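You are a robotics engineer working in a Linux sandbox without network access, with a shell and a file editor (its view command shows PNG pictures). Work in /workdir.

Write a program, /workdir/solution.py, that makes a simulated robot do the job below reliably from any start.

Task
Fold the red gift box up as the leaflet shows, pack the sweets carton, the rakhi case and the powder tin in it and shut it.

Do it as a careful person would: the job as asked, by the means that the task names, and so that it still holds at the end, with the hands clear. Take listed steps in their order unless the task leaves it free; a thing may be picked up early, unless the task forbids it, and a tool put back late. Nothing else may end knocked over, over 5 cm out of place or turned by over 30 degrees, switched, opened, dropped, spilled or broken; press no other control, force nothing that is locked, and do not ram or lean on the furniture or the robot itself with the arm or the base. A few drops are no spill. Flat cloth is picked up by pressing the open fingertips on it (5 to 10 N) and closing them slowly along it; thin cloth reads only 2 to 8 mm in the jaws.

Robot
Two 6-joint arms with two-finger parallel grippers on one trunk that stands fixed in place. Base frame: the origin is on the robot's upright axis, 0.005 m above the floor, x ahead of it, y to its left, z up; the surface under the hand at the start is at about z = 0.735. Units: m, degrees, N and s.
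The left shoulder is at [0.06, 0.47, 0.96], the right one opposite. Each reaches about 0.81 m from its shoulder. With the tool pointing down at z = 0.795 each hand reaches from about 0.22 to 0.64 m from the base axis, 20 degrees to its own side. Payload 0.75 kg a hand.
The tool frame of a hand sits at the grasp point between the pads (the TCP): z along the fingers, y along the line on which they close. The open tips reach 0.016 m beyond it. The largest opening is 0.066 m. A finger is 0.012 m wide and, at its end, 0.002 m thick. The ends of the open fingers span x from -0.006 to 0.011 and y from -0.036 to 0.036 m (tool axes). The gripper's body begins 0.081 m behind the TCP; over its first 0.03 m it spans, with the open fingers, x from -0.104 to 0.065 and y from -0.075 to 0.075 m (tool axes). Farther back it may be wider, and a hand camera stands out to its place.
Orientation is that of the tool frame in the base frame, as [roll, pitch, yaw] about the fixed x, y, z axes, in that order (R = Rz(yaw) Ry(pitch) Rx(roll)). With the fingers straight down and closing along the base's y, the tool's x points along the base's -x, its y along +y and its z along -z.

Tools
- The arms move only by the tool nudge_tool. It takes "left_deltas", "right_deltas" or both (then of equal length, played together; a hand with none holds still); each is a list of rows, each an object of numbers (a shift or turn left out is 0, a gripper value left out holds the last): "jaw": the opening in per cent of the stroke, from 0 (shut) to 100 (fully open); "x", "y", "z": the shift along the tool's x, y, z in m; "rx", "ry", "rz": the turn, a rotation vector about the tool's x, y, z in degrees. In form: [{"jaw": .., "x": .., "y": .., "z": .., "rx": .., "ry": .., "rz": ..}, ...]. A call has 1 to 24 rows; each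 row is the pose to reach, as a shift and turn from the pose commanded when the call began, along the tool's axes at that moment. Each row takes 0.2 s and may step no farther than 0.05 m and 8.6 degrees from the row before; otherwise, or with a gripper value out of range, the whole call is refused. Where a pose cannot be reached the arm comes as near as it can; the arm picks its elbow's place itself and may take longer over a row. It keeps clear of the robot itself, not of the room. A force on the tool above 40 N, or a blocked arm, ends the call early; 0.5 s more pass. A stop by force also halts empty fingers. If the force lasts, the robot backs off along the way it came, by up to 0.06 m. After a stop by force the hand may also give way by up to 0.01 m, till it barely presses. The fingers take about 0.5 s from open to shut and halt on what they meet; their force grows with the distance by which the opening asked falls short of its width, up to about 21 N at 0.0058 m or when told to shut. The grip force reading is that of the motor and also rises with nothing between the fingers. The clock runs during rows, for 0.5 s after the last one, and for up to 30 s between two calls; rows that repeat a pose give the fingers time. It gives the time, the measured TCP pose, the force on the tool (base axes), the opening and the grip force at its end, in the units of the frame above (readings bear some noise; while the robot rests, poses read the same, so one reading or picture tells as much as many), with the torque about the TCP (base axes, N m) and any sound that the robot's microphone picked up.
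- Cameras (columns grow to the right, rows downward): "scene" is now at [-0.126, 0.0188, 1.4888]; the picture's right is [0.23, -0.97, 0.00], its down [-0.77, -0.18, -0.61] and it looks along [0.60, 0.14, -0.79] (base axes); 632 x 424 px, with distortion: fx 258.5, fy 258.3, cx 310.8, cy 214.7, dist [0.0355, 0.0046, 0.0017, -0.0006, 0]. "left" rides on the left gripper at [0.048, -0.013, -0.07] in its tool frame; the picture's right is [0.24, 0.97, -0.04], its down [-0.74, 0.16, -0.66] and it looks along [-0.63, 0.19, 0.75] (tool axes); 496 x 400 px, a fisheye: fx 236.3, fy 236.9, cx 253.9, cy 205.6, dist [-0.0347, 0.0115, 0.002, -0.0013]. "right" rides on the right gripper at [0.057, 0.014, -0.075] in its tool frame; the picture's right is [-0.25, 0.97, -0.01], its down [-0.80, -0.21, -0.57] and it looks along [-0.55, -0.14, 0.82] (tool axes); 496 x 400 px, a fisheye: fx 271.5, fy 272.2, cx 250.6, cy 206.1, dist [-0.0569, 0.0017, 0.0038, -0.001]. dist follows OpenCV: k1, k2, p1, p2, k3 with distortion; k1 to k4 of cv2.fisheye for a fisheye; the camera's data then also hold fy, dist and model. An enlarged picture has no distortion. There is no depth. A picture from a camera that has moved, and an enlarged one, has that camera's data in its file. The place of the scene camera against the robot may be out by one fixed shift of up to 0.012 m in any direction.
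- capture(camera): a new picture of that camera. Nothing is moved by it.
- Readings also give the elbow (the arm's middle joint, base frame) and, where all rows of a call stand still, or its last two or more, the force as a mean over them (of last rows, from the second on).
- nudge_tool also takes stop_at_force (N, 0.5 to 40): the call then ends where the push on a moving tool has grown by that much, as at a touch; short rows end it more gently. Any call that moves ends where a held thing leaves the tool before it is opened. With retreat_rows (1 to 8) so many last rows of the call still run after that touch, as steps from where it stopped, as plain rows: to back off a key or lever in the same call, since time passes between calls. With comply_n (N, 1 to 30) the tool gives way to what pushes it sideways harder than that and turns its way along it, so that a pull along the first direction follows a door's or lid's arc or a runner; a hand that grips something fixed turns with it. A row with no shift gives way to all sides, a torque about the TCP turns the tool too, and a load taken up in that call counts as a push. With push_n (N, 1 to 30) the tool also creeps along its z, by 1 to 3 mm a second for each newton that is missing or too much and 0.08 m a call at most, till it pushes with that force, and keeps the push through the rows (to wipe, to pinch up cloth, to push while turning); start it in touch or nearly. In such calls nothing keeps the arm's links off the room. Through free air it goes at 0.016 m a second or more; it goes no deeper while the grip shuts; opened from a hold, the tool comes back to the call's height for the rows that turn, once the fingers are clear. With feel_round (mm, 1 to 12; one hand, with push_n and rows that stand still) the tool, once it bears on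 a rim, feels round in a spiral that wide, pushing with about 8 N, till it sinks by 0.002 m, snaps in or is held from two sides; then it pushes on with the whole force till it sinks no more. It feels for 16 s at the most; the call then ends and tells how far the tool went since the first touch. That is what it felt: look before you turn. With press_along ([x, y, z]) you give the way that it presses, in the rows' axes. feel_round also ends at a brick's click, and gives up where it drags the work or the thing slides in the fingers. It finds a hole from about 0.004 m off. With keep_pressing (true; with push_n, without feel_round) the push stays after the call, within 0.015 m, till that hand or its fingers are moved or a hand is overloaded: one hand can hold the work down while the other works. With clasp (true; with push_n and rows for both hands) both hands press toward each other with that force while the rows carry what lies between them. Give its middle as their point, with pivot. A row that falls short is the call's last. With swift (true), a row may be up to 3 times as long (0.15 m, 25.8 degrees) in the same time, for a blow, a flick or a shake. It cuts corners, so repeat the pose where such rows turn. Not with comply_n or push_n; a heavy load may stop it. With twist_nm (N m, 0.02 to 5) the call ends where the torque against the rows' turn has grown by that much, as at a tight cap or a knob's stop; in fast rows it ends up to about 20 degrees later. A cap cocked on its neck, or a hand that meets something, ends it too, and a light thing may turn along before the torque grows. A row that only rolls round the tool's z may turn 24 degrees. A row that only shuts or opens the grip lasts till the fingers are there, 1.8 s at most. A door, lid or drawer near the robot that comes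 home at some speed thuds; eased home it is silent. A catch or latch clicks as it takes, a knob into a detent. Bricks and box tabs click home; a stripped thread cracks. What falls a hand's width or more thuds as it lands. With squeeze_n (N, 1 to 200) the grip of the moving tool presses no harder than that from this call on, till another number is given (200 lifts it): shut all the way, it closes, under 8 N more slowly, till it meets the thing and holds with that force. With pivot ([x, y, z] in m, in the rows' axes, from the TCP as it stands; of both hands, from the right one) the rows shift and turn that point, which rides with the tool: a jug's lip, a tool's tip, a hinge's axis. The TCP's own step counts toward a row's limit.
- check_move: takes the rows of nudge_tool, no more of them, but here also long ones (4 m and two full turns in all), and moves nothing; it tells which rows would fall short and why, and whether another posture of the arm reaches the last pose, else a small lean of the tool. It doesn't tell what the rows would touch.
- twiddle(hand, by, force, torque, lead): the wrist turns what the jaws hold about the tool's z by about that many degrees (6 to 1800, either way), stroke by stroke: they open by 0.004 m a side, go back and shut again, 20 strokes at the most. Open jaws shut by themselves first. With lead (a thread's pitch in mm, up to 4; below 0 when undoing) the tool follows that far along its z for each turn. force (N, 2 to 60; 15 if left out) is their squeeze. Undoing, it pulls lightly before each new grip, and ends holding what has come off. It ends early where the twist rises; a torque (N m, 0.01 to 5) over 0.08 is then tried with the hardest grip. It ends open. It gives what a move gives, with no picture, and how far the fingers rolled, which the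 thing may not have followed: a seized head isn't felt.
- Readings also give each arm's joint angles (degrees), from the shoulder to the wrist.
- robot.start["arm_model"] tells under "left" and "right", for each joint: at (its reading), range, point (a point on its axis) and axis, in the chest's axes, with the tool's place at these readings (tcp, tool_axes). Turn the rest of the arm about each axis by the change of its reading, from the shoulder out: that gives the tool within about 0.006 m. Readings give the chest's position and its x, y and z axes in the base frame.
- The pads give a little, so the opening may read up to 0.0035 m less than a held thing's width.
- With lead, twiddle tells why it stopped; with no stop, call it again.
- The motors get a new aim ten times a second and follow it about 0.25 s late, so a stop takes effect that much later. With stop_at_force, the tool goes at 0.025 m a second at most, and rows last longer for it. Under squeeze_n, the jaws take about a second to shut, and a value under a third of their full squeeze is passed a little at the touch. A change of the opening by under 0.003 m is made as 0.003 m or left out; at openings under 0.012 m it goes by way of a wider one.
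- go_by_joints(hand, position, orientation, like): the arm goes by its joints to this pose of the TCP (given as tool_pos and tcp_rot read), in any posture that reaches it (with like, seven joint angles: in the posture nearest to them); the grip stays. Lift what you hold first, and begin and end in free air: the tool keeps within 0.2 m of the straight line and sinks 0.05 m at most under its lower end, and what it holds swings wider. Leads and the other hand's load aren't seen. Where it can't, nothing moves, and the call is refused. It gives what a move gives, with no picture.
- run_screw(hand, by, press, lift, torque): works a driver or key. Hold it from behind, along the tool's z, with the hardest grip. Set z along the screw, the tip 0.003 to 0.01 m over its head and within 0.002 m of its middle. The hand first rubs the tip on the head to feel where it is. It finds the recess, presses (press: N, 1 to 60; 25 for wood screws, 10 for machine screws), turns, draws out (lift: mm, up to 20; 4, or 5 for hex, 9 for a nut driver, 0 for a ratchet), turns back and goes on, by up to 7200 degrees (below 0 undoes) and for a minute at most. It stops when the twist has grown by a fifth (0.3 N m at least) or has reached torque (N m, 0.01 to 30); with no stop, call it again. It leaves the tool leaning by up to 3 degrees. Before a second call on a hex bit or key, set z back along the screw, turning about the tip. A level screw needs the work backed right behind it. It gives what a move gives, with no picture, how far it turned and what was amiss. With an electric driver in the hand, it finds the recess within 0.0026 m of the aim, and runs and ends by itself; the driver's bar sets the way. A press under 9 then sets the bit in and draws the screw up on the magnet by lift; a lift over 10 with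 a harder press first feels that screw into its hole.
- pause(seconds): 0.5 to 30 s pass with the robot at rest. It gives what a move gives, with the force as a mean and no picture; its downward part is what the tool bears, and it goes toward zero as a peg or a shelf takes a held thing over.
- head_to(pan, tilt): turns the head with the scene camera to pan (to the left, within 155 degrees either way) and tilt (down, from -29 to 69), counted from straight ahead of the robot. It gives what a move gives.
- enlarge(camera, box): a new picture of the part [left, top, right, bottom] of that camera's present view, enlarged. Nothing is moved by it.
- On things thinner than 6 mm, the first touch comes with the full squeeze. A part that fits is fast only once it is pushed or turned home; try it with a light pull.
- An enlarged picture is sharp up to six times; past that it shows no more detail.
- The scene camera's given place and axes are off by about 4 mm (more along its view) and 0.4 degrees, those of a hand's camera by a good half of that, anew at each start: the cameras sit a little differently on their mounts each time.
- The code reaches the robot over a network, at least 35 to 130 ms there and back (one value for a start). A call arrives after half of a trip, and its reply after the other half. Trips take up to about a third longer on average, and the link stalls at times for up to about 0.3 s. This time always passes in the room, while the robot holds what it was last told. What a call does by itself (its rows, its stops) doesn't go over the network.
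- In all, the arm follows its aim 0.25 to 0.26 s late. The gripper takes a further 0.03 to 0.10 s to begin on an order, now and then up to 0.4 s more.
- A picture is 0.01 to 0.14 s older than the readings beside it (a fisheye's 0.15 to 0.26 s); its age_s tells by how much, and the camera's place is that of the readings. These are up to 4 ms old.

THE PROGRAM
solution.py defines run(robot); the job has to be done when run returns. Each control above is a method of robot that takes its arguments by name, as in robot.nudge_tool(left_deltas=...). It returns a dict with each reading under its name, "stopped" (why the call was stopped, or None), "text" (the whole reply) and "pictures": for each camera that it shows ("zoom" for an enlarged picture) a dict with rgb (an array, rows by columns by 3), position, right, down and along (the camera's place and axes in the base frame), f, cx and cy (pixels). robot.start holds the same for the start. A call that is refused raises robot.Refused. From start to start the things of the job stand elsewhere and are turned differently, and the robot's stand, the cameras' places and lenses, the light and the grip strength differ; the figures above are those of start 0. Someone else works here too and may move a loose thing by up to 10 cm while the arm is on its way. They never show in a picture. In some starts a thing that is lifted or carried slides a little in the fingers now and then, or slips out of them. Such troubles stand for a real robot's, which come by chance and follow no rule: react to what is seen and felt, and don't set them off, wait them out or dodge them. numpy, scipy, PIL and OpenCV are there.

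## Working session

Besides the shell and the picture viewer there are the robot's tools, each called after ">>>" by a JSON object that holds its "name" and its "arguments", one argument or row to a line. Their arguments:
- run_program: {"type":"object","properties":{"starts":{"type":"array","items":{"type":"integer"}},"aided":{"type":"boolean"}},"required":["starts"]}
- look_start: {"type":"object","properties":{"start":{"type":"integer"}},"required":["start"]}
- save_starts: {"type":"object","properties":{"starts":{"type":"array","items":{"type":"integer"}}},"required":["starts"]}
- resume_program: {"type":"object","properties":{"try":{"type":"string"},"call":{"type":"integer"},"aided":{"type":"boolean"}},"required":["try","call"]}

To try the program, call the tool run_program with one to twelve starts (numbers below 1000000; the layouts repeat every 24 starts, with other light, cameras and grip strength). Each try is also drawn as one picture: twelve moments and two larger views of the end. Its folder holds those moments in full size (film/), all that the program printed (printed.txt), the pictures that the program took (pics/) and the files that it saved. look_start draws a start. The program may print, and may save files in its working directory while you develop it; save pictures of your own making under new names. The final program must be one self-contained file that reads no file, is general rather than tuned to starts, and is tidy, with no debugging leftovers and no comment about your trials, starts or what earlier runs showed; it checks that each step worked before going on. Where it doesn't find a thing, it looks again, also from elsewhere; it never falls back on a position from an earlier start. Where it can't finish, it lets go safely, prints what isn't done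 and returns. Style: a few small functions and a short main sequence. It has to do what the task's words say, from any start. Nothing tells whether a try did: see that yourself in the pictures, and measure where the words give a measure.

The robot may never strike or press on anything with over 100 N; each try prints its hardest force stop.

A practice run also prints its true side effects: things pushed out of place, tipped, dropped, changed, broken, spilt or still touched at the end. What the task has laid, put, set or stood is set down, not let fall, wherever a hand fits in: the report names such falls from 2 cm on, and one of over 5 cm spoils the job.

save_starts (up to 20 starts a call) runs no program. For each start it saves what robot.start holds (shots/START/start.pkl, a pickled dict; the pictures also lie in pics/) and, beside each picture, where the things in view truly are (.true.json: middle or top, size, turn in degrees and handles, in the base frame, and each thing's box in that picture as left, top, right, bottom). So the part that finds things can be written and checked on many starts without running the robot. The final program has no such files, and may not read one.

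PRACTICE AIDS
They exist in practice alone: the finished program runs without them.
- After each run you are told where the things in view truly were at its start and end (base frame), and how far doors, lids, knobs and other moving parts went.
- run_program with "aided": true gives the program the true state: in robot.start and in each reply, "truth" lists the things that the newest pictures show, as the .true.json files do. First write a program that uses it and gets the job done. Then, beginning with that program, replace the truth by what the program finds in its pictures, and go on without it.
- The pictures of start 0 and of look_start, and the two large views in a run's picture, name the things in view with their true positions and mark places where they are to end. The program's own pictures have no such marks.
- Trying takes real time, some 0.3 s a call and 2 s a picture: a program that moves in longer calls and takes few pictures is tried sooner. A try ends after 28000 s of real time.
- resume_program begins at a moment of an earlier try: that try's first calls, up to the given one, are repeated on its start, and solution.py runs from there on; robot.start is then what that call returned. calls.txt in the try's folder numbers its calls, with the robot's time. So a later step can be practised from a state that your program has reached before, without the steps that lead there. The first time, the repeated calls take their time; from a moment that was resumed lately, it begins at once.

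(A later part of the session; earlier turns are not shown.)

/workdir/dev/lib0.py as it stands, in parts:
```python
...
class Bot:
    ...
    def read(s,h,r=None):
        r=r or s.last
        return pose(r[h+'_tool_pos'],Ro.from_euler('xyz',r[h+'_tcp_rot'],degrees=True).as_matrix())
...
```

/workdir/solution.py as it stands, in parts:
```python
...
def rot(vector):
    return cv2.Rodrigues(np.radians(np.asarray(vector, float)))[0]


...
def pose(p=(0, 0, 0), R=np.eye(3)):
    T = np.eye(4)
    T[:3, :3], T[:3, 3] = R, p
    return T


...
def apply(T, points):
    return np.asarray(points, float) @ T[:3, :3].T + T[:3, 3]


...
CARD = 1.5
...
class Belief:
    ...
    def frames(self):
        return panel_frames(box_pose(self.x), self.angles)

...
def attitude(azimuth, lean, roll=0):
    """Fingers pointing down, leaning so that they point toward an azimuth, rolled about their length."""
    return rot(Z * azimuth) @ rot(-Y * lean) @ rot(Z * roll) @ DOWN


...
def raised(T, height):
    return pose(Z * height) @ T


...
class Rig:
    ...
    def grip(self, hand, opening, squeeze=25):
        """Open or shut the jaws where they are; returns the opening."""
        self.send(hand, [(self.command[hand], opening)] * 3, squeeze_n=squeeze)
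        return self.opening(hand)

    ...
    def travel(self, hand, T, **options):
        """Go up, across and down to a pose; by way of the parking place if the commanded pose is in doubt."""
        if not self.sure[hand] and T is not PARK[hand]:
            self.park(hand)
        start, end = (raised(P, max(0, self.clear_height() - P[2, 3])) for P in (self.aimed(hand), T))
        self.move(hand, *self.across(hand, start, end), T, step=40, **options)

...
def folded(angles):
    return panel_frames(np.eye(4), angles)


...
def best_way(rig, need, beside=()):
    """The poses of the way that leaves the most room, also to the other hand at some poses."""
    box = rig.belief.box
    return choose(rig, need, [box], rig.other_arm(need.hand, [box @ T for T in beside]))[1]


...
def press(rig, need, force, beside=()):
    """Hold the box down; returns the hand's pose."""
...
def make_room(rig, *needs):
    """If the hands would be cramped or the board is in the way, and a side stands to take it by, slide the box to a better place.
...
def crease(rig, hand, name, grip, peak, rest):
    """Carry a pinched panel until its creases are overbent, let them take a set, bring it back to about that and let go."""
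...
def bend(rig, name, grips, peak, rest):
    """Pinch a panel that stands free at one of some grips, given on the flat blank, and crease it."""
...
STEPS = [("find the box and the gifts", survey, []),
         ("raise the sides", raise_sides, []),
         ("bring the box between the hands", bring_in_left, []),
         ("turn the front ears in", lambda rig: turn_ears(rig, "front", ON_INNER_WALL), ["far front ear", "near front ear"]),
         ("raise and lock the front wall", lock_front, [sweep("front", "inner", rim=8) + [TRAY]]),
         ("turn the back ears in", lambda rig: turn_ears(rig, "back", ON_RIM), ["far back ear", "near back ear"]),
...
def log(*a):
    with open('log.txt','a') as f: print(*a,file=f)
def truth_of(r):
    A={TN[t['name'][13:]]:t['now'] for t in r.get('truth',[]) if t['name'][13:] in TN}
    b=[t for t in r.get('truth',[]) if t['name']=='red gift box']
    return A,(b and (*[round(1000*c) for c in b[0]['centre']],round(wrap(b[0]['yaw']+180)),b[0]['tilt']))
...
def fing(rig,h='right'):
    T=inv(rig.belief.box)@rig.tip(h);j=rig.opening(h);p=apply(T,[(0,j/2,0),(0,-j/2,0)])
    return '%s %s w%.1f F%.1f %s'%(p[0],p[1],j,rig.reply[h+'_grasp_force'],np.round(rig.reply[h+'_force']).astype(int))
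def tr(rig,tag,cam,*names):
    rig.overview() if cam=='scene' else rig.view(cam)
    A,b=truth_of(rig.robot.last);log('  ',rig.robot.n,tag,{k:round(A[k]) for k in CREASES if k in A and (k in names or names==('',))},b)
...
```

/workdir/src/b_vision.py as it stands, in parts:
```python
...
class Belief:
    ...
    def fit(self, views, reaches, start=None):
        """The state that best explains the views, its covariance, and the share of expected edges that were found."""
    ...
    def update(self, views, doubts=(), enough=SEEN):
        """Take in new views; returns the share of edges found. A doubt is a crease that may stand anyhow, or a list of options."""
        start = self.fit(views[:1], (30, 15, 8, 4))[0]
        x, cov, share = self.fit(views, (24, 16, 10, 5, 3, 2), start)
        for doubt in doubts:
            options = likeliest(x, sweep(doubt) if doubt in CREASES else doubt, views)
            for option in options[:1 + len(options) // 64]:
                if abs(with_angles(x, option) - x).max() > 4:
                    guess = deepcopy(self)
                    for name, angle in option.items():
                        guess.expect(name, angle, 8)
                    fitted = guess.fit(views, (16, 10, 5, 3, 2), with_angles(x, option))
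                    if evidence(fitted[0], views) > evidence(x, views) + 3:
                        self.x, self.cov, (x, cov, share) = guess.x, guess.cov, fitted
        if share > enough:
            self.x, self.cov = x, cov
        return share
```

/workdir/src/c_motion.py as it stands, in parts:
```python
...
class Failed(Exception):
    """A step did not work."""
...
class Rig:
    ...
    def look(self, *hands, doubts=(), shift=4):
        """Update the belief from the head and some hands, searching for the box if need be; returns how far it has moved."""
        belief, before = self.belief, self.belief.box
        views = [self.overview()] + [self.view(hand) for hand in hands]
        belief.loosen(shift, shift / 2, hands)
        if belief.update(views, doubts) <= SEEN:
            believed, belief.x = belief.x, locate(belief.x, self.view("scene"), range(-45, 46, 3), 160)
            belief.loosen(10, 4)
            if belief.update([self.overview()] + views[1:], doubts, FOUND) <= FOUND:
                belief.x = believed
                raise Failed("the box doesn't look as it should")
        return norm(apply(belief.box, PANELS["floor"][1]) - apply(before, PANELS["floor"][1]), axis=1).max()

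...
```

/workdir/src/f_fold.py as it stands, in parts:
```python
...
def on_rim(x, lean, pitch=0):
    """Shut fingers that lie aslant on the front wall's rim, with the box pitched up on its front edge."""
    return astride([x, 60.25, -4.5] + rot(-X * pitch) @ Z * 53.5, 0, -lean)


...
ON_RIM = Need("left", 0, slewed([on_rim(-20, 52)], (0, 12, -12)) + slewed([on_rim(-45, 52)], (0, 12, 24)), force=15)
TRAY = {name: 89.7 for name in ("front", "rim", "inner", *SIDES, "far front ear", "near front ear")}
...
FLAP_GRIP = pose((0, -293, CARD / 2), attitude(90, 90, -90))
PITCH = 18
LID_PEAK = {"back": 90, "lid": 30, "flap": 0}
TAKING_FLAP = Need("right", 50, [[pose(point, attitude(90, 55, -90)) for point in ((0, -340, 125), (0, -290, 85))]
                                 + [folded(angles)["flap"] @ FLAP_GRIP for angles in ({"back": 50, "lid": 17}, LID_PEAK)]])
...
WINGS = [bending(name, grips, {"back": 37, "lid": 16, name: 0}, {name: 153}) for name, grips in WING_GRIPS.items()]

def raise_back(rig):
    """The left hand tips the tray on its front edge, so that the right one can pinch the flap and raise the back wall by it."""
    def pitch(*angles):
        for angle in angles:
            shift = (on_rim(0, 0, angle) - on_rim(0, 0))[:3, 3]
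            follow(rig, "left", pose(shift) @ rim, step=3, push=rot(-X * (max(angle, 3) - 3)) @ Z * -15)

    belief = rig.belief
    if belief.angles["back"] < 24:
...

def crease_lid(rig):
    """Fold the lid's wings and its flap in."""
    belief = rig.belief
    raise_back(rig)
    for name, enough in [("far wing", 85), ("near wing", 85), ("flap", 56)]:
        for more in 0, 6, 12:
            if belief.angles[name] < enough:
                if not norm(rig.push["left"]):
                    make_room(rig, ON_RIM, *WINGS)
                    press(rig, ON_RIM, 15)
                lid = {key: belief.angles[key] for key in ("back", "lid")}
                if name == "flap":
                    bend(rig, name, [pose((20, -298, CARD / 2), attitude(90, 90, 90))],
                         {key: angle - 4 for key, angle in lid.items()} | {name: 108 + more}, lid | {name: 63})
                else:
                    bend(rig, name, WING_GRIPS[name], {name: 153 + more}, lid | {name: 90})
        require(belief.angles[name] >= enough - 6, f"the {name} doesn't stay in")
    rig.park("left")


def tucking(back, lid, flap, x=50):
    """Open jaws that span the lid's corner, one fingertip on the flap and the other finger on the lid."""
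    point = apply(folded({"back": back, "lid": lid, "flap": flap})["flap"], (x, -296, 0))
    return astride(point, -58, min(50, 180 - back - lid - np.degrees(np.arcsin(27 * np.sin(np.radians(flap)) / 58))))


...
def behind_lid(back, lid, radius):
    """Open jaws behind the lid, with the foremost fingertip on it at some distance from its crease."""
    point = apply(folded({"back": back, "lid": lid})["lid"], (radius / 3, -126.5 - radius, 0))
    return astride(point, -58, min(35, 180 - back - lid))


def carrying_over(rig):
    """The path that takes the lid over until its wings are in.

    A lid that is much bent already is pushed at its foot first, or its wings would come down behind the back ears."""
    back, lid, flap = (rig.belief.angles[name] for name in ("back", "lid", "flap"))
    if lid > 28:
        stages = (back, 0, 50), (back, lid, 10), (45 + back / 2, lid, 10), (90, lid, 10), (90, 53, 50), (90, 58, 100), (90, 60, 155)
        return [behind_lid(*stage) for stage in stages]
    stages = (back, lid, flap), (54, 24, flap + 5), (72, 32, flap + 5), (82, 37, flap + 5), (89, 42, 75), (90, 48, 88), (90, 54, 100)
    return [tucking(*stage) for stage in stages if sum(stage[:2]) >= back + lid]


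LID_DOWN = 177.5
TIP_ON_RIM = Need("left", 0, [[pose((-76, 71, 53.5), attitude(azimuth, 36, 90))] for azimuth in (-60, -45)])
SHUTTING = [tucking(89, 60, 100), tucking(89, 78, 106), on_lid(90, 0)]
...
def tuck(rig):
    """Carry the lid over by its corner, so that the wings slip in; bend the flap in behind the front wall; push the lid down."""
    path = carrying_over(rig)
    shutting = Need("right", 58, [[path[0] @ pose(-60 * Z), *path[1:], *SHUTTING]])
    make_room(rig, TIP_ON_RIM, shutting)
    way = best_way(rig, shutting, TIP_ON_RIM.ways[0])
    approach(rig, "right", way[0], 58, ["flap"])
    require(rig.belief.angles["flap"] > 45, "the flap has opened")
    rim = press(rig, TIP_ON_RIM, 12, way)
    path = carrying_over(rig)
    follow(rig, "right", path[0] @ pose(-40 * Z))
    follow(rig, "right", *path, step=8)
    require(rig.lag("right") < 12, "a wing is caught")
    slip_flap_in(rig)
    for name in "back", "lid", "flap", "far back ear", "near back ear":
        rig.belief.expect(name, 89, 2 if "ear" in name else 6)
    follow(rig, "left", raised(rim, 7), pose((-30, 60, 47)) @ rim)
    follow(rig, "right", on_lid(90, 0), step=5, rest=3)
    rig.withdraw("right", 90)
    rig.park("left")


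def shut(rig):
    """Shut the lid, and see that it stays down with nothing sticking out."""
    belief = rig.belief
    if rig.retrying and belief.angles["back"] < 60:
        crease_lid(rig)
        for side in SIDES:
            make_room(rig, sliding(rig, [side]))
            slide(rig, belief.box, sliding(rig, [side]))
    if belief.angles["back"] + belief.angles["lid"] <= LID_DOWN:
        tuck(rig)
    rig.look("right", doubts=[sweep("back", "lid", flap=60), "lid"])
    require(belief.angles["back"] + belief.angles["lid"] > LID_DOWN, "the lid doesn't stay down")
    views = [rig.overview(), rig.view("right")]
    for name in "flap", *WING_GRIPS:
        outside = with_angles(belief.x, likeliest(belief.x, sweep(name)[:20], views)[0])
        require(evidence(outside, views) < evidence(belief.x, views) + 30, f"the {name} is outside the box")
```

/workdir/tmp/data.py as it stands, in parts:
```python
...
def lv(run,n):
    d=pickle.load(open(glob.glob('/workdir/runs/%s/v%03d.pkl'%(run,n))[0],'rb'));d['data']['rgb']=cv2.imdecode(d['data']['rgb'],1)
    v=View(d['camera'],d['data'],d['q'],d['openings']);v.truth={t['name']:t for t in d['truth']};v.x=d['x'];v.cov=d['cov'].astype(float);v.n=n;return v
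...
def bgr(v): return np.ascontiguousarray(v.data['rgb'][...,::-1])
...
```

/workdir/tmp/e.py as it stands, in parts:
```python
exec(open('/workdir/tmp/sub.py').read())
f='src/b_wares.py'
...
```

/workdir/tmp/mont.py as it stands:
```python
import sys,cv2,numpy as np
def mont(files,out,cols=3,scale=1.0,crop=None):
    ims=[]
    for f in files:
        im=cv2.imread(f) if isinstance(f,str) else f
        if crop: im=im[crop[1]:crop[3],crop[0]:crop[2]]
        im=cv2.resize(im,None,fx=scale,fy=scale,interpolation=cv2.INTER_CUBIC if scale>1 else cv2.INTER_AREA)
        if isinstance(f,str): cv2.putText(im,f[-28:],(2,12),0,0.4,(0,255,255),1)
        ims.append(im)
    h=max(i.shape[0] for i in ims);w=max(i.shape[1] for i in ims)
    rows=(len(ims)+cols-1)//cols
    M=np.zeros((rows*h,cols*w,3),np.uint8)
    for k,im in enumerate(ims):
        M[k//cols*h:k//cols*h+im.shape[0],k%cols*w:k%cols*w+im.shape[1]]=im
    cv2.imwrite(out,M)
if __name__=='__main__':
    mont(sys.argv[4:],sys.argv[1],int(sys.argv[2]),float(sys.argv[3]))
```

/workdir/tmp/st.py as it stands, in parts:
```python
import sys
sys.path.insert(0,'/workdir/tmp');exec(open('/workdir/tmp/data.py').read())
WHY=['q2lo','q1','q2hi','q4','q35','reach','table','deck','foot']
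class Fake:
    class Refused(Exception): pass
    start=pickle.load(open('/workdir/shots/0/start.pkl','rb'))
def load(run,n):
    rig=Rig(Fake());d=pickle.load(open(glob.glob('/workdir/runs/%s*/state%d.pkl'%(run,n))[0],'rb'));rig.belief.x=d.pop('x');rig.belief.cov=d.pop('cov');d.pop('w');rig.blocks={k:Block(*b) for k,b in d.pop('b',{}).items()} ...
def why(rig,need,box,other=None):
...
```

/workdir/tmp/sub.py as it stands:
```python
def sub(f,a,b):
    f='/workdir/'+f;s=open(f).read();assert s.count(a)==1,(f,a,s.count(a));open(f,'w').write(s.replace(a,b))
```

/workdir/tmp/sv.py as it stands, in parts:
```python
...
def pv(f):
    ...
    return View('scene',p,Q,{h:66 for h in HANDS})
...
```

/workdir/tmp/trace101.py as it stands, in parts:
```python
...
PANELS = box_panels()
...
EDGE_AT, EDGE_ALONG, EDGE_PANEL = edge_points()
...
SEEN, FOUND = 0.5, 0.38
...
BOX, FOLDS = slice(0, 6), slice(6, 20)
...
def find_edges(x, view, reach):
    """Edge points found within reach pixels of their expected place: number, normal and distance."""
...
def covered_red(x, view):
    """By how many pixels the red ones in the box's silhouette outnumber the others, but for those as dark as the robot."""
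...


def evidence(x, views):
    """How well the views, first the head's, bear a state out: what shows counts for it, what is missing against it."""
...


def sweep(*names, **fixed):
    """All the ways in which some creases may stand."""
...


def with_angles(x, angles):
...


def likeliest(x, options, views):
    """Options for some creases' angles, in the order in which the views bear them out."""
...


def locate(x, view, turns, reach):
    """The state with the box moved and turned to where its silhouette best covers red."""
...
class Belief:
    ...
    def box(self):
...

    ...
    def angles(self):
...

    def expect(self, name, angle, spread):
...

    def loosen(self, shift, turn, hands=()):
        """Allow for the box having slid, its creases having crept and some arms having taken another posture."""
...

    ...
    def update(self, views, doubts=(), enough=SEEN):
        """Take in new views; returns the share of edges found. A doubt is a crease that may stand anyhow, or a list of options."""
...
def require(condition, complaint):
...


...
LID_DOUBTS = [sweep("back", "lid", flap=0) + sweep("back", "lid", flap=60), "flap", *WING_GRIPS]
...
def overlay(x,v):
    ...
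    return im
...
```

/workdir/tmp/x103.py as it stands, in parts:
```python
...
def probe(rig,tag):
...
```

```bash
cd /workdir && python3 - <<'E'
exec(open('tmp/sub.py').read())
sub('src/f_fold.py','pose((-76, 71, 53.5)','pose((-62, 71, 53.5)')
sub('src/f_fold.py','press(rig, TIP_ON_RIM, 12, way)','press(rig, TIP_ON_RIM, 16, way)')
E
sed -n 1,8p tmp/x103.py > tmp/x108.py; cat >> tmp/x108.py <<'E'
_follow=follow
def follow(rig,hand,*path,**k):
    c=traceback.extract_stack()[-2].name
    if c=='slip_flap_in' and len(path)>1:
        log('left',fing(rig,'left'));_follow(rig,hand,*path[:3],**k);probe(rig,'at rim');log(truth_of(rig.robot.last)[1]);_follow(rig,hand,*path[3:],**k);probe(rig,'end');log('left',fing(rig,'left'))
    else: _follow(rig,hand,*path,**k)
E
./rs 104_start500 609 8 99 1; cat tmp/x108.py >> solution.py
```

```text
(no output)
```

>>> {"name": "resume_program", "arguments": {
  "try": "104_start500",
  "call": 609,
  "aided": true
}}

```text
start 500: the program ran to its end; ended at 1127 s after 16 calls; force stops 1, the hardest at 40 N; side effects: gift roll is still touched; gift flap is still touched; picture: runs/108_start500/film.png
truly, at the start (base frame, m): red gift box middle [0.384, 0.011, 0.738], turned -166.0 degrees; sweets carton middle [0.43, 0.368, 0.755], turned 118.0 degrees; red gift box inside top [0.384, 0.01, 0.739], turned -166.0 degrees; rakhi case middle [0.363, 0.305, 0.755], turned 52.0 degrees; powder tin middle [0.292, 0.283, 0.756], turned 152.0 degrees; red gift box right front ear middle [0.245, 0.08, 0.738], turned to -0.0 degrees (shut 90.0, open 0.0); red gift box right side middle [0.27, -0.018, 0.738], turned to -0.0 degrees (shut 90.0, open 0.0); red gift box front wall middle [0.358, 0.109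, 0.738], turned to -0.0 degrees (shut 90.0, open 0.0); red gift box wall top middle [0.351, 0.136, 0.738], turned to -0.0 degrees (shut 90.0, open 0.0); red gift box inner wall middle [0.344, 0.163, 0.738], turned to -0.0 degrees (shut 90.0, open 0.0); red gift box right back ear middle [0.295, -0.115, 0.738], turned to 0.0 degrees (shut 90.0, open 0.0); red gift box back wall middle [0.409, -0.086, 0.738], turned to -0.0 degrees (shut 90.0, open 0.0); small project board middle [0.349, 0.316, 0.742], turned -63.0 degrees; red gift box left front ear middle [0.471, 0.139, 0.738], turned to -0.0 degrees (shut 90.0, open 0.0); red gift box left side middle [0.497, 0.04, 0.738], turned to -0.0 degrees (shut 90.0, open 0.0); red gift box left back ear middle [0.522, -0.056, 0.738], turned to 0.0 degrees (shut 90.0, open 0.0)
truly, at the end (base frame, m): red gift box middle [0.408, -0.159, 0.738], turned 162.0 degrees; sweets carton middle [0.396, -0.193, 0.749], turned -18.0 degrees; red gift box inside top [0.408, -0.16, 0.739], turned 162.0 degrees; rakhi case middle [0.388, -0.121, 0.748], turned 72.0 degrees; powder tin middle [0.449, -0.143, 0.75], turned -135.0 degrees; red gift box right front ear middle [0.371, -0.071, 0.764], turned to 90.4 degrees (shut 90.0, open 0.0); red gift box lid flap middle [0.428, -0.095, 0.847], turned to 52.7 degrees (shut 90.0, open 0.0); red gift box wall top middle [0.43, -0.09, 0.79], turned to 89.3 degrees (shut 90.0, open 0.0); red gift box front wall middle [0.431, -0.087, 0.764], turned to 90.0 degrees (shut 90.0, open 0.0); red gift box inner wall middle [0.429, -0.092, 0.765], turned to 89.9 degrees (shut 90.0, open 0.0); red gift box right lid wing middle [0.323, -0.135, 0.807], turned to 87.5 degrees (shut 90.0, open 0.0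); red gift box lid middle [0.403, -0.174, 0.823], turned to 66.9 degrees (shut 90.0, open 0.0); red gift box right side middle [0.321, -0.13, 0.764], turned to 89.2 degrees (shut 90.0, open 0.0); red gift box left side middle [0.495, -0.187, 0.764], turned to 89.2 degrees (shut 90.0, open 0.0); red gift box left back ear middle [0.446, -0.247, 0.764], turned to 89.3 degrees (shut 90.0, open 0.0); red gift box right back ear middle [0.325, -0.208, 0.764], turned to 89.3 degrees (shut 90.0, open 0.0)
truly, parts that move: red gift box right front ear turns from 90 (shut) to 0 (open) degrees: -0 at the start, -0 to 90.4 on the way, 90.4 at the end; red gift box right side turns from 90 (shut) to 0 (open) degrees: -0 at the start, -0 to 89.2 on the way, 89.2 at the end; red gift box front wall turns from 90 (shut) to 0 (open) degrees: -0 at the start, -0 to 90 on the way, 90 at the end; red gift box wall top turns from 90 (shut) to 0 (open) degrees: -0 at the start, -0 to 89.3 on the way, 89.3 at the end; red gift box inner wall turns from 90 (shut) to 0 (open) degrees: -0 at the start, -0 to 91.4 on the way, 89.9 at the end; red gift box right back ear turns from 90 (shut) to 0 (open) degrees: 0 at the start, 0 to 89.6 on the way, 89.3 at the end; red gift box back wall turns from 90 (shut) to 0 (open) degrees: -0 at the start, -0 to 90 on the way, 90 at the end; red gift box left front ear turns from 90 (shut) to 0 (open) degrees: -0 at the start, -0 to -0 on the way, -0 at the end
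```

```bash
cd /workdir && cat $(ls -d runs/*_start500 | tail -1)/log.txt | sed "s/'//g" | cut -c1-170; ./rs 101_start488 617 8 99 1; cat tmp/x108.py >> solution.py
```

```text
   look 612 0.76 [ 407.3 -160.   -17.8] (408, -159, 738, -18, 0) front 90/? rim 91/87.8 inner 91/91.4 back 42/44.2 lid 43/40.0 flap 62/61.6 far side 92/89.1 far front ear
   look 615 0.76 [ 407.1 -160.1  -17.8] (408, -159, 738, -18, 0) 
left [-61.8  72.2  53. ] [-61.8  72.2  53. ] w0.0 F19.1 [-1  1 16]
at rim 623 [ 65.3 110.1] lag [ 3.2 14.5 31.3] {back: None, lid: 67.5, flap: 51.2} b86.0 r17 tip[89.6 97.7] [-12.  -9.  25.] (408, -158)
(408, -158, 738, -18, 0)
  !! 624 stopped in row 4 (right hand): the force on the tool passed its limit at 40 N (the readings are from after the stop); the commanded pose is now the measured one
MISHAP stopped in row 4 (right hand): the force on the tool passed its limit at 40 N (the readings are from after the stop); the commanded pose is now the measured one [s
== saved 624 mishap t=1127
   625 end {front: 90, rim: 89, inner: 90, lid: 67, flap: 53, far side: 89, far back ear: 89, far wing: 89, near side: 89, near front ear: 90, near wing: 88} (408, -159, 
```

>>> {"name": "resume_program", "arguments": {
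  "try": "101_start488",
  "call": 617,
  "aided": true
}}

```text
start 488: the program ran to its end; ended at 1213 s after 42 calls; force stops 0; side effects: none; picture: runs/109_start488/film.png
truly, at the start (base frame, m): red gift box middle [0.395, -0.198, 0.748], turned 165.0 degrees; sweets carton middle [0.522, 0.153, 0.766], turned 173.0 degrees; red gift box inside top [0.394, -0.199, 0.749], turned 165.0 degrees; rakhi case middle [0.484, 0.073, 0.766], turned 62.0 degrees; powder tin middle [0.455, 0.012, 0.767], turned 75.0 degrees; red gift box right side middle [0.281, -0.169, 0.748], turned to -0.0 degrees (shut 90.0, open 0.0); red gift box right front ear middle [0.307, -0.071, 0.748], turned to -0.0 degrees (shut 90.0, open 0.0); red gift box front wall middle [0.42, -0.101, 0.748], turned to -0.0 degrees (shut 90.0, open 0.0); red gift box wall top middle [0.427, -0.073, 0.748], turned to -0.0 degrees (shut 90.0, open 0.0); red gift box inner wall middle [0.434, -0.046, 0.748], turned to -0.0 degrees (shut 90.0, open 0.0); red gift box right back ear middle [0.257, -0.266, 0.748], turned to 0.0 degrees (shut 90.0, open 0.0); red gift box back wall middle [0.369, -0.296, 0.748], turned to 0.0 degrees (shut 90.0, open 0.0); red gift box left side middle [0.508, -0.227, 0.748], turned to 0.0 degrees (shut 90.0, open 0.0); red gift box left front ear middle [0.533, -0.129, 0.748], turned to -0.0 degrees (shut 90.0, open 0.0); red gift box right lid wing middle [0.24, -0.366, 0.748], turned to -0.0 degrees (shut 90.0, open 0.0); red gift box left back ear middle [0.483, -0.324, 0.748], turned to 0.0 degrees (shut 90.0, open 0.0)
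truly, at the end (base frame, m): red gift box middle [0.338, -0.268, 0.748], turned 178.0 degrees; red gift box inside top [0.338, -0.269, 0.749], turned 178.0 degrees; rakhi case middle [0.31, -0.239, 0.758], turned 178.0 degrees; red gift box wall top middle [0.341, -0.195, 0.8], turned to 90.6 degrees (shut 90.0, open 0.0); red gift box lid middle [0.338, -0.273, 0.802], turned to 91.1 degrees (shut 90.0, open 0.0); red gift box left lid wing middle [0.427, -0.273, 0.782], turned to 87.9 degrees (shut 90.0, open 0.0); red gift box lid flap middle [0.341, -0.202, 0.781], turned to 88.6 degrees (shut 90.0, open 0.0); red gift box left side middle [0.43, -0.271, 0.774], turned to 89.2 degrees (shut 90.0, open 0.0); red gift box inner wall middle [0.341, -0.198, 0.775], turned to 88.6 degrees (shut 90.0, open 0.0); red gift box front wall middle [0.341, -0.193, 0.774], turned to 89.5 degrees (shut 90.0, open 0.0); red gift box right front ear middle [0.279, -0.193, 0.774], turned to 89.6 degrees (shut 90.0, open 0.0); red gift box back wall middle [0.336, -0.343, 0.774], turned to 87.6 degrees (shut 90.0, open 0.0); red gift box right lid wing middle [0.25, -0.266, 0.782], turned to 88.0 degrees (shut 90.0, open 0.0); red gift box right side middle [0.247, -0.264, 0.774], turned to 89.4 degrees (shut 90.0, open 0.0); red gift box right back ear middle [0.272, -0.338, 0.774], turned to 89.5 degrees (shut 90.0, open 0.0); gift box leaflet middle [0.71, -0.301, 0.88], turned -118.0 degrees
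truly, parts that move: red gift box right side turns from 90 (shut) to 0 (open) degrees: -0 at the start, -0 to 144.6 on the way, 89.4 at the end; red gift box right front ear turns from 90 (shut) to 0 (open) degrees: -0 at the start, -14.2 to 142.2 on the way, 89.6 at the end; red gift box front wall turns from 90 (shut) to 0 (open) degrees: -0 at the start, -1 to 90.9 on the way, 89.5 at the end; red gift box wall top turns from 90 (shut) to 0 (open) degrees: -0 at the start, -4.2 to 93.4 on the way, 90.6 at the end; red gift box inner wall turns from 90 (shut) to 0 (open) degrees: -0 at the start, -1 to 127.3 on the way, 88.6 at the end; red gift box right back ear turns from 90 (shut) to 0 (open) degrees: 0 at the start, -14.2 to 143 on the way, 89.5 at the end; red gift box back wall turns from 90 (shut) to 0 (open) degrees: 0 at the start, -2.1 to 87.6 on the way, 87.6 at the end; red gift box left side turns from 90 (shut) to 0 (open) degrees: 0 at the start, 0 to 143.8 on the way, 89.2 at the end
```

```bash
cd /workdir && cat $(ls -d runs/*_start488 | tail -1)/log.txt | sed "s/'//g" | cut -c1-170
```

```text
 slide [ 340.2 -267.5] -3
   look 620 0.68 [ 305.7 -273.5    9. ] (305, -274, 748, 9, 0) front 89/89.5 rim 90/90.6 inner 93/88.6 back 32/32.3 lid 8/6.9 flap 63/? far side 92/89.4 far front ear 89/
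 grip slide r 0 [92.   0.2 25.8] [91.1  0.2 25.9] w0.9 F33.6 [4 1 4]
   look 627 0.67 [ 339.6 -267.8   -2. ] (339, -268, 748, -2, 0) inner 93/88.6
   look 631 0.73 [ 339.4 -267.8   -2.2] (339, -268, 748, -2, 0) 
   look 635 0.71 [ 339.3 -267.5   -2. ] (339, -268, 748, -2, 0) inner 94/88.6
left [-63.   71.8  54.3] [-63.   71.8  54.3] w0.0 F23.3 [-3  7 18]
at rim 646 [54.9 80.7] lag [-0.1  3.7  3.4] {back: None, lid: 72.6, flap: 111.3} b85.5 r25 tip[54.1 61.4] [-6. -3.  1.] (338, -268)
(338, -268, 748, -2, 0)
end 649 [60.7 59. ] lag [-0.1  2.7  3.3] {back: None, lid: 80.8, flap: 106.0} b86.2 r26 tip[58.6 40.3] [-6. -5.  2.] (338, -268)
left [-63.   71.8  54.2] [-63.   71.8  54.2] w0.0 F23.1 [-2  7 18]
   look 656 0.68 [ 340.2 -268.    -2.2] (338, -268, 748, -2, 0) inner 94/88.6 back 88/87.6 lid 91/91.1 flap 76/88.6 far back ear 89/89.5
MISHAP the near wing is outside the box [shut, require]
== saved 658 mishap t=1205
   659 end {front: 90, rim: 91, inner: 89, back: 88, lid: 91, flap: 89, far side: 89, far front ear: 90, far back ear: 90, far wing: 88, near front ear: 90} (338, -268, 7
```

```bash
cd /workdir && python3 - <<'E'
exec(open('tmp/sub.py').read())
sub('src/f_fold.py','''(90, lid, 10), (90, 53, 50), (90, 58, 100), (90, 60, 155)
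        return [behind_lid(*stage) for stage in stages]''','''(90, lid, 10), (90, 52, 50), (90, 55, 100), (90, 55, 155)
        return [behind_lid(*stage) for stage in stages] + [tucking(90, 53, flap), tucking(90, 54, 100)]''')
E
./rs 104_start500 609 8 99 1; cat tmp/x108.py >> solution.py; cat tmp/v.py; cat tmp/data.py | head -30; ls runs/109_start488/*.pkl | tail -8
```

```text
exec(open('/workdir/tmp/data.py').read())
run=sys.argv[1];V=[lv(run,int(n)) for n in sys.argv[3:]]
mont([cv2.resize(overlay(v.x,v) if sys.argv[2]=='o' else bgr(v),(500,int(500*v.rgb.shape[0]/v.rgb.shape[1]))) for v in V],'/workdir/tmp/m.png',3)
import glob,os
os.chdir('/workdir/tmp')
exec(''.join(open(f).read() for f in sorted(glob.glob('/workdir/src/*.py'))))
import pickle,time,sys
from mont import mont
np.set_printoptions(precision=1,suppress=True,linewidth=200)
log=print
def lv(run,n):
    d=pickle.load(open(glob.glob('/workdir/runs/%s/v%03d.pkl'%(run,n))[0],'rb'));d['data']['rgb']=cv2.imdecode(d['data']['rgb'],1)
    v=View(d['camera'],d['data'],d['q'],d['openings']);v.truth={t['name']:t for t in d['truth']};v.x=d['x'];v.cov=d['cov'].astype(float);v.n=n;return v
def allv(run): return [lv(run,int(os.path.basename(f)[1:-4])) for f in sorted(glob.glob('/workdir/runs/%s/v*.pkl'%run))]
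RUNS={s:'%s_start%d'%('050' if s in(0,9) else '051',s) for s in range(12)}|{19:'086_start19',20:'089_start20'}
def bgr(v): return np.ascontiguousarray(v.data['rgb'][...,::-1])
def overlay(x,v):
    im=bgr(v);i,px,n,o=visible_edges(x,v)
    for p,k in zip(px,o): cv2.circle(im,(int(round(p[0])),int(round(p[1]))),1,(255,0,0) if k else (0,255,0),-1)
    return im
import json
def TRUE(s):
    T={}
    for f in glob.glob('/workdir/shots/%d/pics/*.true.json'%s): T.update({t['name']:t for t in json.load(open(f))['things']})
    return T
runs/109_start488/v646.pkl
runs/109_start488/v648.pkl
runs/109_start488/v649.pkl
runs/109_start488/v655.pkl
runs/109_start488/v656.pkl
runs/109_start488/v657.pkl
runs/109_start488/v658.pkl
runs/109_start488/v659.pkl
```

>>> {"name": "resume_program", "arguments": {
  "try": "104_start500",
  "call": 609,
  "aided": true
}}

```text
start 500: the program ran to its end; ended at 1157 s after 35 calls; force stops 0; side effects: none; picture: runs/110_start500/film.png
truly, at the start (base frame, m): red gift box middle [0.384, 0.011, 0.738], turned -166.0 degrees; sweets carton middle [0.43, 0.368, 0.755], turned 118.0 degrees; red gift box inside top [0.384, 0.01, 0.739], turned -166.0 degrees; rakhi case middle [0.363, 0.305, 0.755], turned 52.0 degrees; powder tin middle [0.292, 0.283, 0.756], turned 152.0 degrees; red gift box right front ear middle [0.245, 0.08, 0.738], turned to -0.0 degrees (shut 90.0, open 0.0); red gift box right side middle [0.27, -0.018, 0.738], turned to -0.0 degrees (shut 90.0, open 0.0); red gift box front wall middle [0.358, 0.109, 0.738], turned to -0.0 degrees (shut 90.0, open 0.0); red gift box wall top middle [0.351, 0.136, 0.738], turned to -0.0 degrees (shut 90.0, open 0.0); red gift box inner wall middle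 [0.344, 0.163, 0.738], turned to -0.0 degrees (shut 90.0, open 0.0); red gift box right back ear middle [0.295, -0.115, 0.738], turned to 0.0 degrees (shut 90.0, open 0.0); red gift box back wall middle [0.409, -0.086, 0.738], turned to -0.0 degrees (shut 90.0, open 0.0); small project board middle [0.349, 0.316, 0.742], turned -63.0 degrees; red gift box left front ear middle [0.471, 0.139, 0.738], turned to -0.0 degrees (shut 90.0, open 0.0); red gift box left side middle [0.497, 0.04, 0.738], turned to -0.0 degrees (shut 90.0, open 0.0); red gift box left back ear middle [0.522, -0.056, 0.738], turned to 0.0 degrees (shut 90.0, open 0.0)
truly, at the end (base frame, m): red gift box middle [0.408, -0.159, 0.738], turned 162.0 degrees; red gift box inside top [0.407, -0.16, 0.739], turned 162.0 degrees; rakhi case middle [0.387, -0.121, 0.748], turned 72.0 degrees; small project board middle [0.349, 0.316, 0.742], turned -63.0 degrees
truly, parts that move: red gift box right front ear turns from 90 (shut) to 0 (open) degrees: -0 at the start, -0 to 89.6 on the way, 89.6 at the end; red gift box right side turns from 90 (shut) to 0 (open) degrees: -0 at the start, -0 to 89.2 on the way, 89.2 at the end; red gift box front wall turns from 90 (shut) to 0 (open) degrees: -0 at the start, -0 to 89.5 on the way, 89.5 at the end; red gift box wall top turns from 90 (shut) to 0 (open) degrees: -0 at the start, -0 to 87.8 on the way, 87.8 at the end; red gift box inner wall turns from 90 (shut) to 0 (open) degrees: -0 at the start, -0 to 91.4 on the way, 91.4 at the end; red gift box right back ear turns from 90 (shut) to 0 (open) degrees: 0 at the start, 0 to 89.8 on the way, 89.8 at the end; red gift box back wall turns from 90 (shut) to 0 (open) degrees: -0 at the start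, -0 to 90.3 on the way, 87.6 at the end; red gift box left front ear turns from 90 (shut) to 0 (open) degrees: -0 at the start, -0 to -0 on the way, -0 at the end
```

```bash
cd /workdir && cat $(ls -d runs/*_start500 | tail -1)/log.txt | sed "s/'//g" | cut -c1-170; python3 tmp/v.py 109_start488 o 657 658
```

```text
   look 612 0.76 [ 407.3 -160.   -17.8] (408, -159, 738, -18, 0) front 90/? rim 91/87.8 inner 91/91.4 back 42/44.2 lid 43/40.0 flap 62/61.6 far side 92/89.1 far front ear
   look 615 0.76 [ 407.1 -160.1  -17.8] (408, -159, 738, -18, 0) 
left [-62.1  70.8  53. ] [-62.1  70.8  53. ] w0.0 F19.2 [ 1 -2 16]
at rim 627 [54.1 79.4] lag [-0.9  2.9  2.3] {back: None, lid: 72.4, flap: 111.4} b85.0 r28 tip[53.5 63. ] [-8. -6.  1.] (408, -159)
(408, -159, 738, -18, 0)
end 630 [59.8 56.6] lag [-1.2  1.7  1.1] {back: None, lid: 80.7, flap: 106.4} b85.8 r29 tip[58.  41.7] [-12. -10.   2.] (408, -159)
left [-62.1  70.8  52.9] [-62.1  70.8  52.9] w0.0 F18.8 [ 0 -2 16]
   look 637 0.71 [ 407.5 -159.6  -17.9] (408, -159, 738, -18, 0) back 86/87.6 lid 92/91.5 flap 89/88.3
== saved 639 next step 9 t=1144
   644 end {} (408, -159, 738, -18, 0)
```

View /workdir/tmp/m.png

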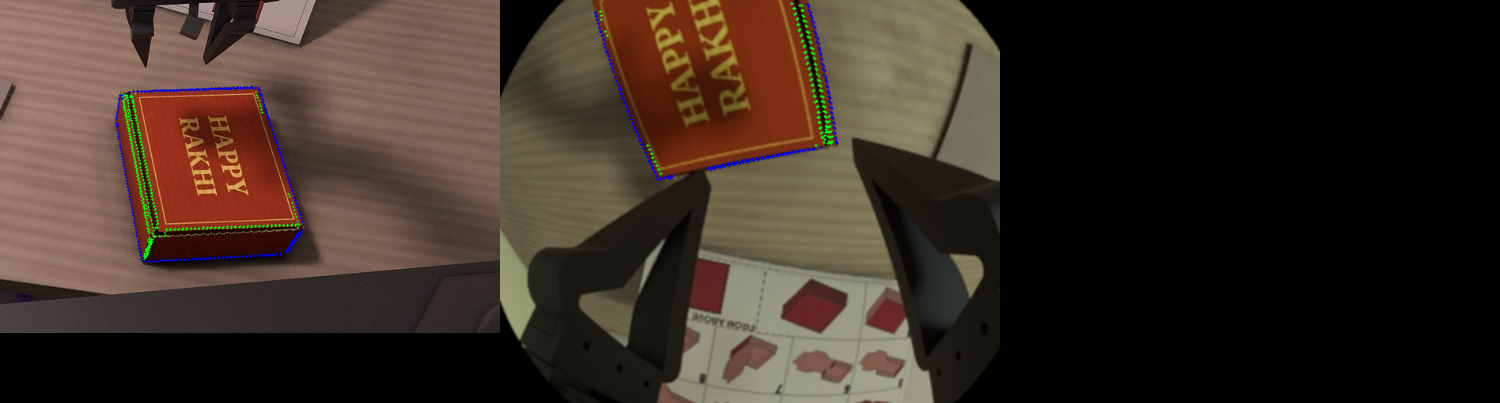

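```bash
cd /workdir; cat > tmp/t2.py <<'E'
exec(open('/workdir/tmp/data.py').read())
import re
for f in sorted(glob.glob('/workdir/runs/*/log.txt')):
    run=f.split('/')[-2]
    if int(run[:3])<82: continue
    t=open(f).read()
    m=re.search(r'outside the box.*\n== saved (\d+)',t) or re.search(r'== saved (\d+) next step 9',t)
    if not m or run[:3]=='106': continue
    n=int(m.group(1))
    try: V=[lv(run,n-1),lv(run,n)]
    except IndexError: continue
    x=V[0].x;out=[]
    for name in 'flap','far wing','near wing':
        k=list(PANELS).index(name)
        d=max(evidence(with_angles(x,o),V) for o in sweep(name)[:20])-evidence(x,V)
        def own(o):
            E=[find_edges(with_angles(x,o),v,2) for v in V]
            return sum((EDGE_PANEL[e[0]]==k).sum()-0.6*(EDGE_PANEL[e[3]]==k).sum() for e in E)
        b=max(sweep(name)[:14],key=own)
        red=max(covered_red(with_angles(x,o),V[0]) for o in sweep(name)[:14])-covered_red(x,V[0])
        out.append('%4.0f %4.0f@%2d %5d'%(d,own(b),b[name],red))
    print('%-14s'%run,' | '.join(out))
E
python3 tmp/t2.py
```

```text
082_start3     -101  -35@33 -2704 |  -37  -29@36  -968 |  -31   -1@-3  -156
082_start4     -128  -25@33 -3226 |   -9  -17@36 -1000 |  -13   -1@30  -794
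083_start1      -96  -32@33 -3972 |    5  -18@36 -1012 |  -30   -3@ 9  -749
083_start10     -91  -49@21 -4022 |  -28  -17@33 -1232 |  -20   -6@18  -773
083_start11     -94  -19@33 -2648 |   -5  -34@36  -581 |  -17  -14@ 9    33
083_start5     -101  -22@33 -3954 |   -4  -22@33  -993 |  -38  -17@-3  -569
083_start7     -114  -22@36 -2946 |    0  -19@36  -961 |   11   -3@ 0   163
083_start8      -95  -49@24 -4363 |  -12  -21@33 -1540 |   25   -2@-3  -250
087_start19    -102  -36@33 -3733 |  -19  -20@33 -1140 |  -37  -10@33   -62
090_start20     -84  -27@33 -3884 |  -16  -19@33  -876 |  -22   -9@-3   103
090_start21    -107  -21@36 -2994 |  -22  -19@33  -928 |  -40  -18@-3  -433
091_start29    -116  -28@33 -2761 |  -17  -17@36  -565 |  -23  -15@-3  -252
091_start30     -97  -48@12 -2432 |   -4  -23@33  -889 |  -20  -16@ 0  -211
091_start32     -75  -44@27 -2446 |    8  -16@36  -760 |  -17   -5@33    20
091_start33     -70  -44@-3 -1839 |   -2  -22@36  -631 |  -18  -11@33    79
091_start43    -130  -36@33 -3470 |  -19  -17@36  -875 |  -22  -17@ 0    87
091_start44    -112  -23@36 -4011 |  -12  -19@33 -1093 |  -29  -16@-3  -263
092_start32     -82  -31@33 -2161 |   -0  -19@36  -870 |  -14  -12@-3   250
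101_start487    -76  -42@33 -3138 |   15  -31@-3  -662 |  -34   -2@33  -353
101_start488    -86  -47@21 -3181 |  -27  -25@36 -1128 |   30  -17@ 3   302
101_start500   -146  -32@33 -2590 |  -24  -20@36  -522 |  -36  -19@ 6  -350
103_start500   -146  -26@33 -2612 |  -23  -22@33  -653 |  -36  -19@ 0  -382
107_start500   -154  -49@21 -2473 |  -29  -20@36  -732 |  -37  -19@-3  -453
109_start488    -83  -46@30 -3689 |  -26  -24@33 -1314 |   39   -3@ 9   198
110_start500   -145  -35@33 -2565 |  -24  -22@33  -693 |  -39  -18@-3  -437
```

```bash
cd /workdir && python3 - <<'E'
exec(open('tmp/sub.py').read())
sub('src/f_fold.py','''        outside = with_angles(belief.x, likeliest(belief.x, sweep(name)[:20], views)[0])
        require(evidence(outside, views) < evidence(belief.x, views) + 30, f"the {name} is outside the box")
''','''        require(not sticks_out(belief.x, name, views), f"the {name} is outside the box")
''')
sub('src/f_fold.py','''def shut(rig):
''','''def sticks_out(x, name, views):
    """Whether a panel's edges show at any angle at which it would stand out of the shut box."""
    own = EDGE_PANEL == list(PANELS).index(name)
    options = [[find_edges(with_angles(x, option), view, 2) for view in views] for option in sweep(name)[:14]]
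    return any(sum(own[found].sum() - 0.6 * own[expected].sum() for found, _, _, expected in edges) > 6 for edges in options)


def shut(rig):
''')
E
cat tmp/sv.py; cat > tmp/t3.py <<'E'
exec(open('/workdir/tmp/sv.py').read())
exec(open('/workdir/tmp/st.py').read())
P='/workdir/runs/100_start500/pics/'
rig=load('104_start500',609);b=rig.belief
b.x[[0,1,5]]=388,-175,7
def show(t,s): print(t,round(s,2),b.x[[0,1,2,5]],b.x[FOLDS].round())
v=pv(P+'740_zoom.png');b.loosen(20,8);show('740',b.update([v],LID_DOUBTS))
ims=[overlay(b.x,v)]
rig.belief.expect("pitch", 0, 0.01)
for name, angle in rig.belief.angles.items():
    rig.belief.expect(name, angle, 0.5 if name in TRAY and "click" in rig.heard else 0.1 + abs(angle) / 20)
V=[pv(P+n+'.png') for n in('762_zoom','763_scene','764_zoom','767_zoom','776_zoom')]
b.loosen(10,5);show('762',b.update(V[:1],LID_DOUBTS[:1]));ims.append(overlay(b.x,V[0]))
b.x=locate(b.x,V[1],range(-45,46,3),160);show('loc',0);ims.append(overlay(b.x,V[2]))
b.loosen(10,4);show('764',b.update(V[2:3],LID_DOUBTS[:1],FOUND));ims.append(overlay(b.x,V[2]))
mont(ims+[bgr(V[3]),bgr(V[4])],'/workdir/tmp/m.png',3)
E
python3 tmp/t3.py
```

```text
exec(open('/workdir/tmp/data.py').read())
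from PIL import Image
Q={h:joints(h,PARK[h]) for h in HANDS}
def pv(f):
    p=json.load(open(f[:-3]+'json'));p['rgb']=np.array(Image.open(f).convert('RGB'))
    return View('scene',p,Q,{h:66 for h in HANDS})
def files(d):
    F=sorted(glob.glob(d+'/pics/0[0-5]?_*.png'));k=[f.split('_')[-1][0] for f in F];s=''.join(k)
    i=s.find('szszszz');j=s.find('sz',3)
    return None if i<0 else dict(wide=F[j],over=F[j+1],gifts=F[i+1:i+6:2],board=F[i+6])
def prep(d):
    f=files(d)
    if not f: return None
    b=Belief();b.x=locate(b.x,pv(f['wide']),range(-180,180,4),500);s=b.update([pv(f['over'])])
    return f|dict(x=b.x,share=s)
def surveys():
    import multiprocessing as mp
    C=pickle.load(open('sv.pkl','rb')) if os.path.exists('sv.pkl') else {}
    D={int(d.split('start')[1]):d for d in sorted(glob.glob('/workdir/runs/*')) if d[14:17]>='052' and files(d)}
    new=[s for s in D if s not in C]
    with mp.Pool(4) as p: C.update(zip(new,p.map(prep,[D[s] for s in new])))
    pickle.dump(C,open('sv.pkl','wb'));return dict(sorted(C.items()))
740 0.77 [ 389.9 -171.9  738.6    7.1] [90. 91. 91. 41. 40. 58. 92. 87. 86. 90. 92. 88. 87. 86.]
762 0.1 [ 389.9 -171.9  738.6    7.1] [90. 91. 91. 78. 90.  0. 92. 87. 86. 90. 92. 88. 87. 86.]
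loc 0 [ 449.9 -259.9  738.6  -37.9] [90. 91. 91. 78. 90.  0. 92. 87. 86. 90. 92. 88. 87. 86.]
764 0.2 [ 449.9 -259.9  738.6  -37.9] [90. 91. 91. 78. 84. 60. 92. 87. 86. 90. 92. 88. 87. 86.]
```

```bash
cd /workdir && python3 - <<'E'
exec(open('tmp/sub.py').read())
sub('src/b_vision.py','''        start = self.fit(views[:1], (30, 15, 8, 4))[0]
''','''        prior, start = self, self.fit(views[:1], (30, 15, 8, 4))[0]
''')
sub('src/b_vision.py','guess = deepcopy(self)','guess = deepcopy(prior)')
sub('src/b_vision.py','self.x, self.cov, (x, cov, share) = guess.x, guess.cov, fitted','prior, (x, cov, share) = guess, fitted')
sub('src/c_motion.py','''                raise Failed("the box doesn't look as it should")''','''                require(belief.update(views, doubts, FOUND) > FOUND, "the box doesn't look as it should")''')
E
cat > tmp/t3.py <<'E'
exec(open('/workdir/tmp/sv.py').read())
exec(open('/workdir/tmp/st.py').read())
P='/workdir/runs/100_start500/pics/'
V=[pv(P+n+'.png') for n in('762_zoom','763_scene')]
def one(a):
    A,at=a
    rig=load('104_start500',609);b=rig.belief
    b.x[[0,1,5]]=at;b.x=with_angles(b.x,dict(zip(('back','lid','flap'),A)))
    rig.overview=lambda:V[0];rig.view=lambda c:V[1]
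    for name, angle in rig.belief.angles.items():
        rig.belief.expect(name, angle, 0.5 if name in TRAY and "click" in rig.heard else 0.1 + abs(angle) / 20)
    t=time.time()
    try: rig.look(doubts=LID_DOUBTS[:1],shift=10);r='ok'
    except Failed: r='FAIL'
    return A,at,r,b.x[[0,1,5]],b.x[9:12].round(),round(time.time()-t)
import multiprocessing as mp
with mp.Pool(4) as p:
    for r in p.map(one,list(product([(42,40,62),(37,16,62),(89,89,89)],[(388,-175,7),(380,-110,0),(372,-85,12)]))): print(*r)
E
python3 tmp/t3.py
```

```text
(42, 40, 62) (388, -175, 7) ok [370.1 -76.2  10.3] [31. 29. 66.] 34
(42, 40, 62) (380, -110, 0) ok [370.1 -76.3  10.3] [31. 29. 66.] 52
(42, 40, 62) (372, -85, 12) ok [370.2 -76.3  10.4] [31. 30. 66.] 17
(37, 16, 62) (388, -175, 7) ok [370.2 -76.3  10.4] [31. 30. 66.] 37
(37, 16, 62) (380, -110, 0) ok [370.1 -76.3  10.3] [31. 29. 66.] 19
(37, 16, 62) (372, -85, 12) ok [370.2 -76.2  10.4] [31. 30. 66.] 17
(89, 89, 89) (388, -175, 7) FAIL [ 388. -175.    7.] [89. 89. 89.] 31
(89, 89, 89) (380, -110, 0) ok [370.1 -76.3  10.3] [31. 29. 66.] 20
(89, 89, 89) (372, -85, 12) ok [370.2 -76.3  10.4] [31. 30. 66.] 11
```

```bash
cd /workdir && grep -h "grip raise_back" runs/0[89]*/log.txt runs/1*/log.txt | sed 's/.* w/w/' | cut -d' ' -f1 | tr '\n' ' '; python3 - <<'E'
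exec(open('tmp/sub.py').read())
s=open('src/f_fold.py').read()
a=s.index('def raise_back(rig):');b=s.index('def crease_lid(rig):')
s=s[:a]+'''def flap_end(belief):
    return apply(inv(belief.box) @ belief.frames["flap"], (0, -313.3, CARD / 2))


def take_flap(rig):
    """The left hand tips the tray on its front edge, so that the right one can pinch the flap and let the tray down by it."""
    def pitched(angle):
        return pose((on_rim(0, 0, angle) - on_rim(0, 0))[:3, 3]) @ rim

    def pitch(*angles):
        for angle in angles:
            follow(rig, "left", pitched(angle), step=3, push=rot(-X * (max(angle, 3) - 3)) @ Z * -15)

    belief, angles = rig.belief, rig.belief.angles
    rig.travel("right", belief.box @ best_way(rig, TAKING_FLAP)[0], jaw=50)
    rim = press(rig, ON_RIM, 15)
    pitch(PITCH / 3, PITCH * 2 / 3, PITCH)
    for name, change in ("pitch", PITCH - 2), ("back", -3), ("lid", -1), ("flap", -1), ("far wing", 0), ("near wing", 0):
        belief.expect(name, angles.get(name, 0) + change, 3)
    rig.look("right")
    at_end = pose(flap_end(belief), attitude(90, 55, -90))
    belief.expect("pitch", 0, 0.01)
    require(at_end[2, 3] > 45, "the tray didn't tip")
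    follow(rig, "right", at_end @ pose(-25 * Z), at_end @ pose(20 * Z), step=15)
    require(rig.grip("right", 0, 12) > 0.3, "the right hand missed the flap")
    for name, angle in ("back", angles["back"] + 10), ("lid", angles["lid"] + 3), ("flap", 22 - angles["back"] - angles["lid"]):
        belief.expect(name, angle, 3)
    follow(rig, "left", raised(pitched(PITCH), 14), step=7)
    follow(rig, "right", folded(belief.angles)["flap"] @ FLAP_GRIP, step=8)
    follow(rig, "left", raised(pitched(6), 10), step=7)
    pitch(6, 0)


def raise_back(rig):
    """While the left hand holds the tray, carry the back wall up by the flap, so that it stays part way up."""
    belief = rig.belief
    if belief.angles["back"] < 24:
        make_room(rig, ON_RIM, TAKING_FLAP, *WINGS)
        rest = {"back": 42, "lid": max(17, belief.angles["lid"]), "flap": 0}
        if flap_end(belief)[2] < 90:
            take_flap(rig)
            crease(rig, "right", "flap", FLAP_GRIP, LID_PEAK, rest)
        else:
            press(rig, ON_RIM, 15)
            bend(rig, "flap", [FLAP_GRIP], LID_PEAK, rest)
        rig.look("right", doubts=["back"])
    require(belief.angles["back"] >= 24, "the back wall doesn't stay up")


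'''+s[b:]
open('src/f_fold.py','w').write(s)
sub('src/f_fold.py','((0, -340, 125), (0, -290, 85))','((0, -340, 125), (0, -285, 56))')
E
cat > tmp/x111.py <<'E'
_follow=follow
def follow(rig,hand,*path,**k):
    c=traceback.extract_stack()[-2].name
    _follow(rig,hand,*path,**k)
    if c in('pitch','take_flap'): log(' .',hand[0],fing(rig,hand));tr(rig,'','scene','back','lid','flap','rim')
STEPS[6]=('x',raise_back,LID_DOUBTS)
E
./rs 101_start488 410 6 6 1; cat tmp/x111.py >> solution.py
```

```text
w1.1 w1.0 w1.3 w2.1 w1.2 w1.3 w1.4 w1.3 w2.2 w2.1 w1.1 w1.5 w1.1 w1.4 w1.3 w1.5 w0.7 w2.5 w1.4 w1.3 w1.4 w1.5 
```

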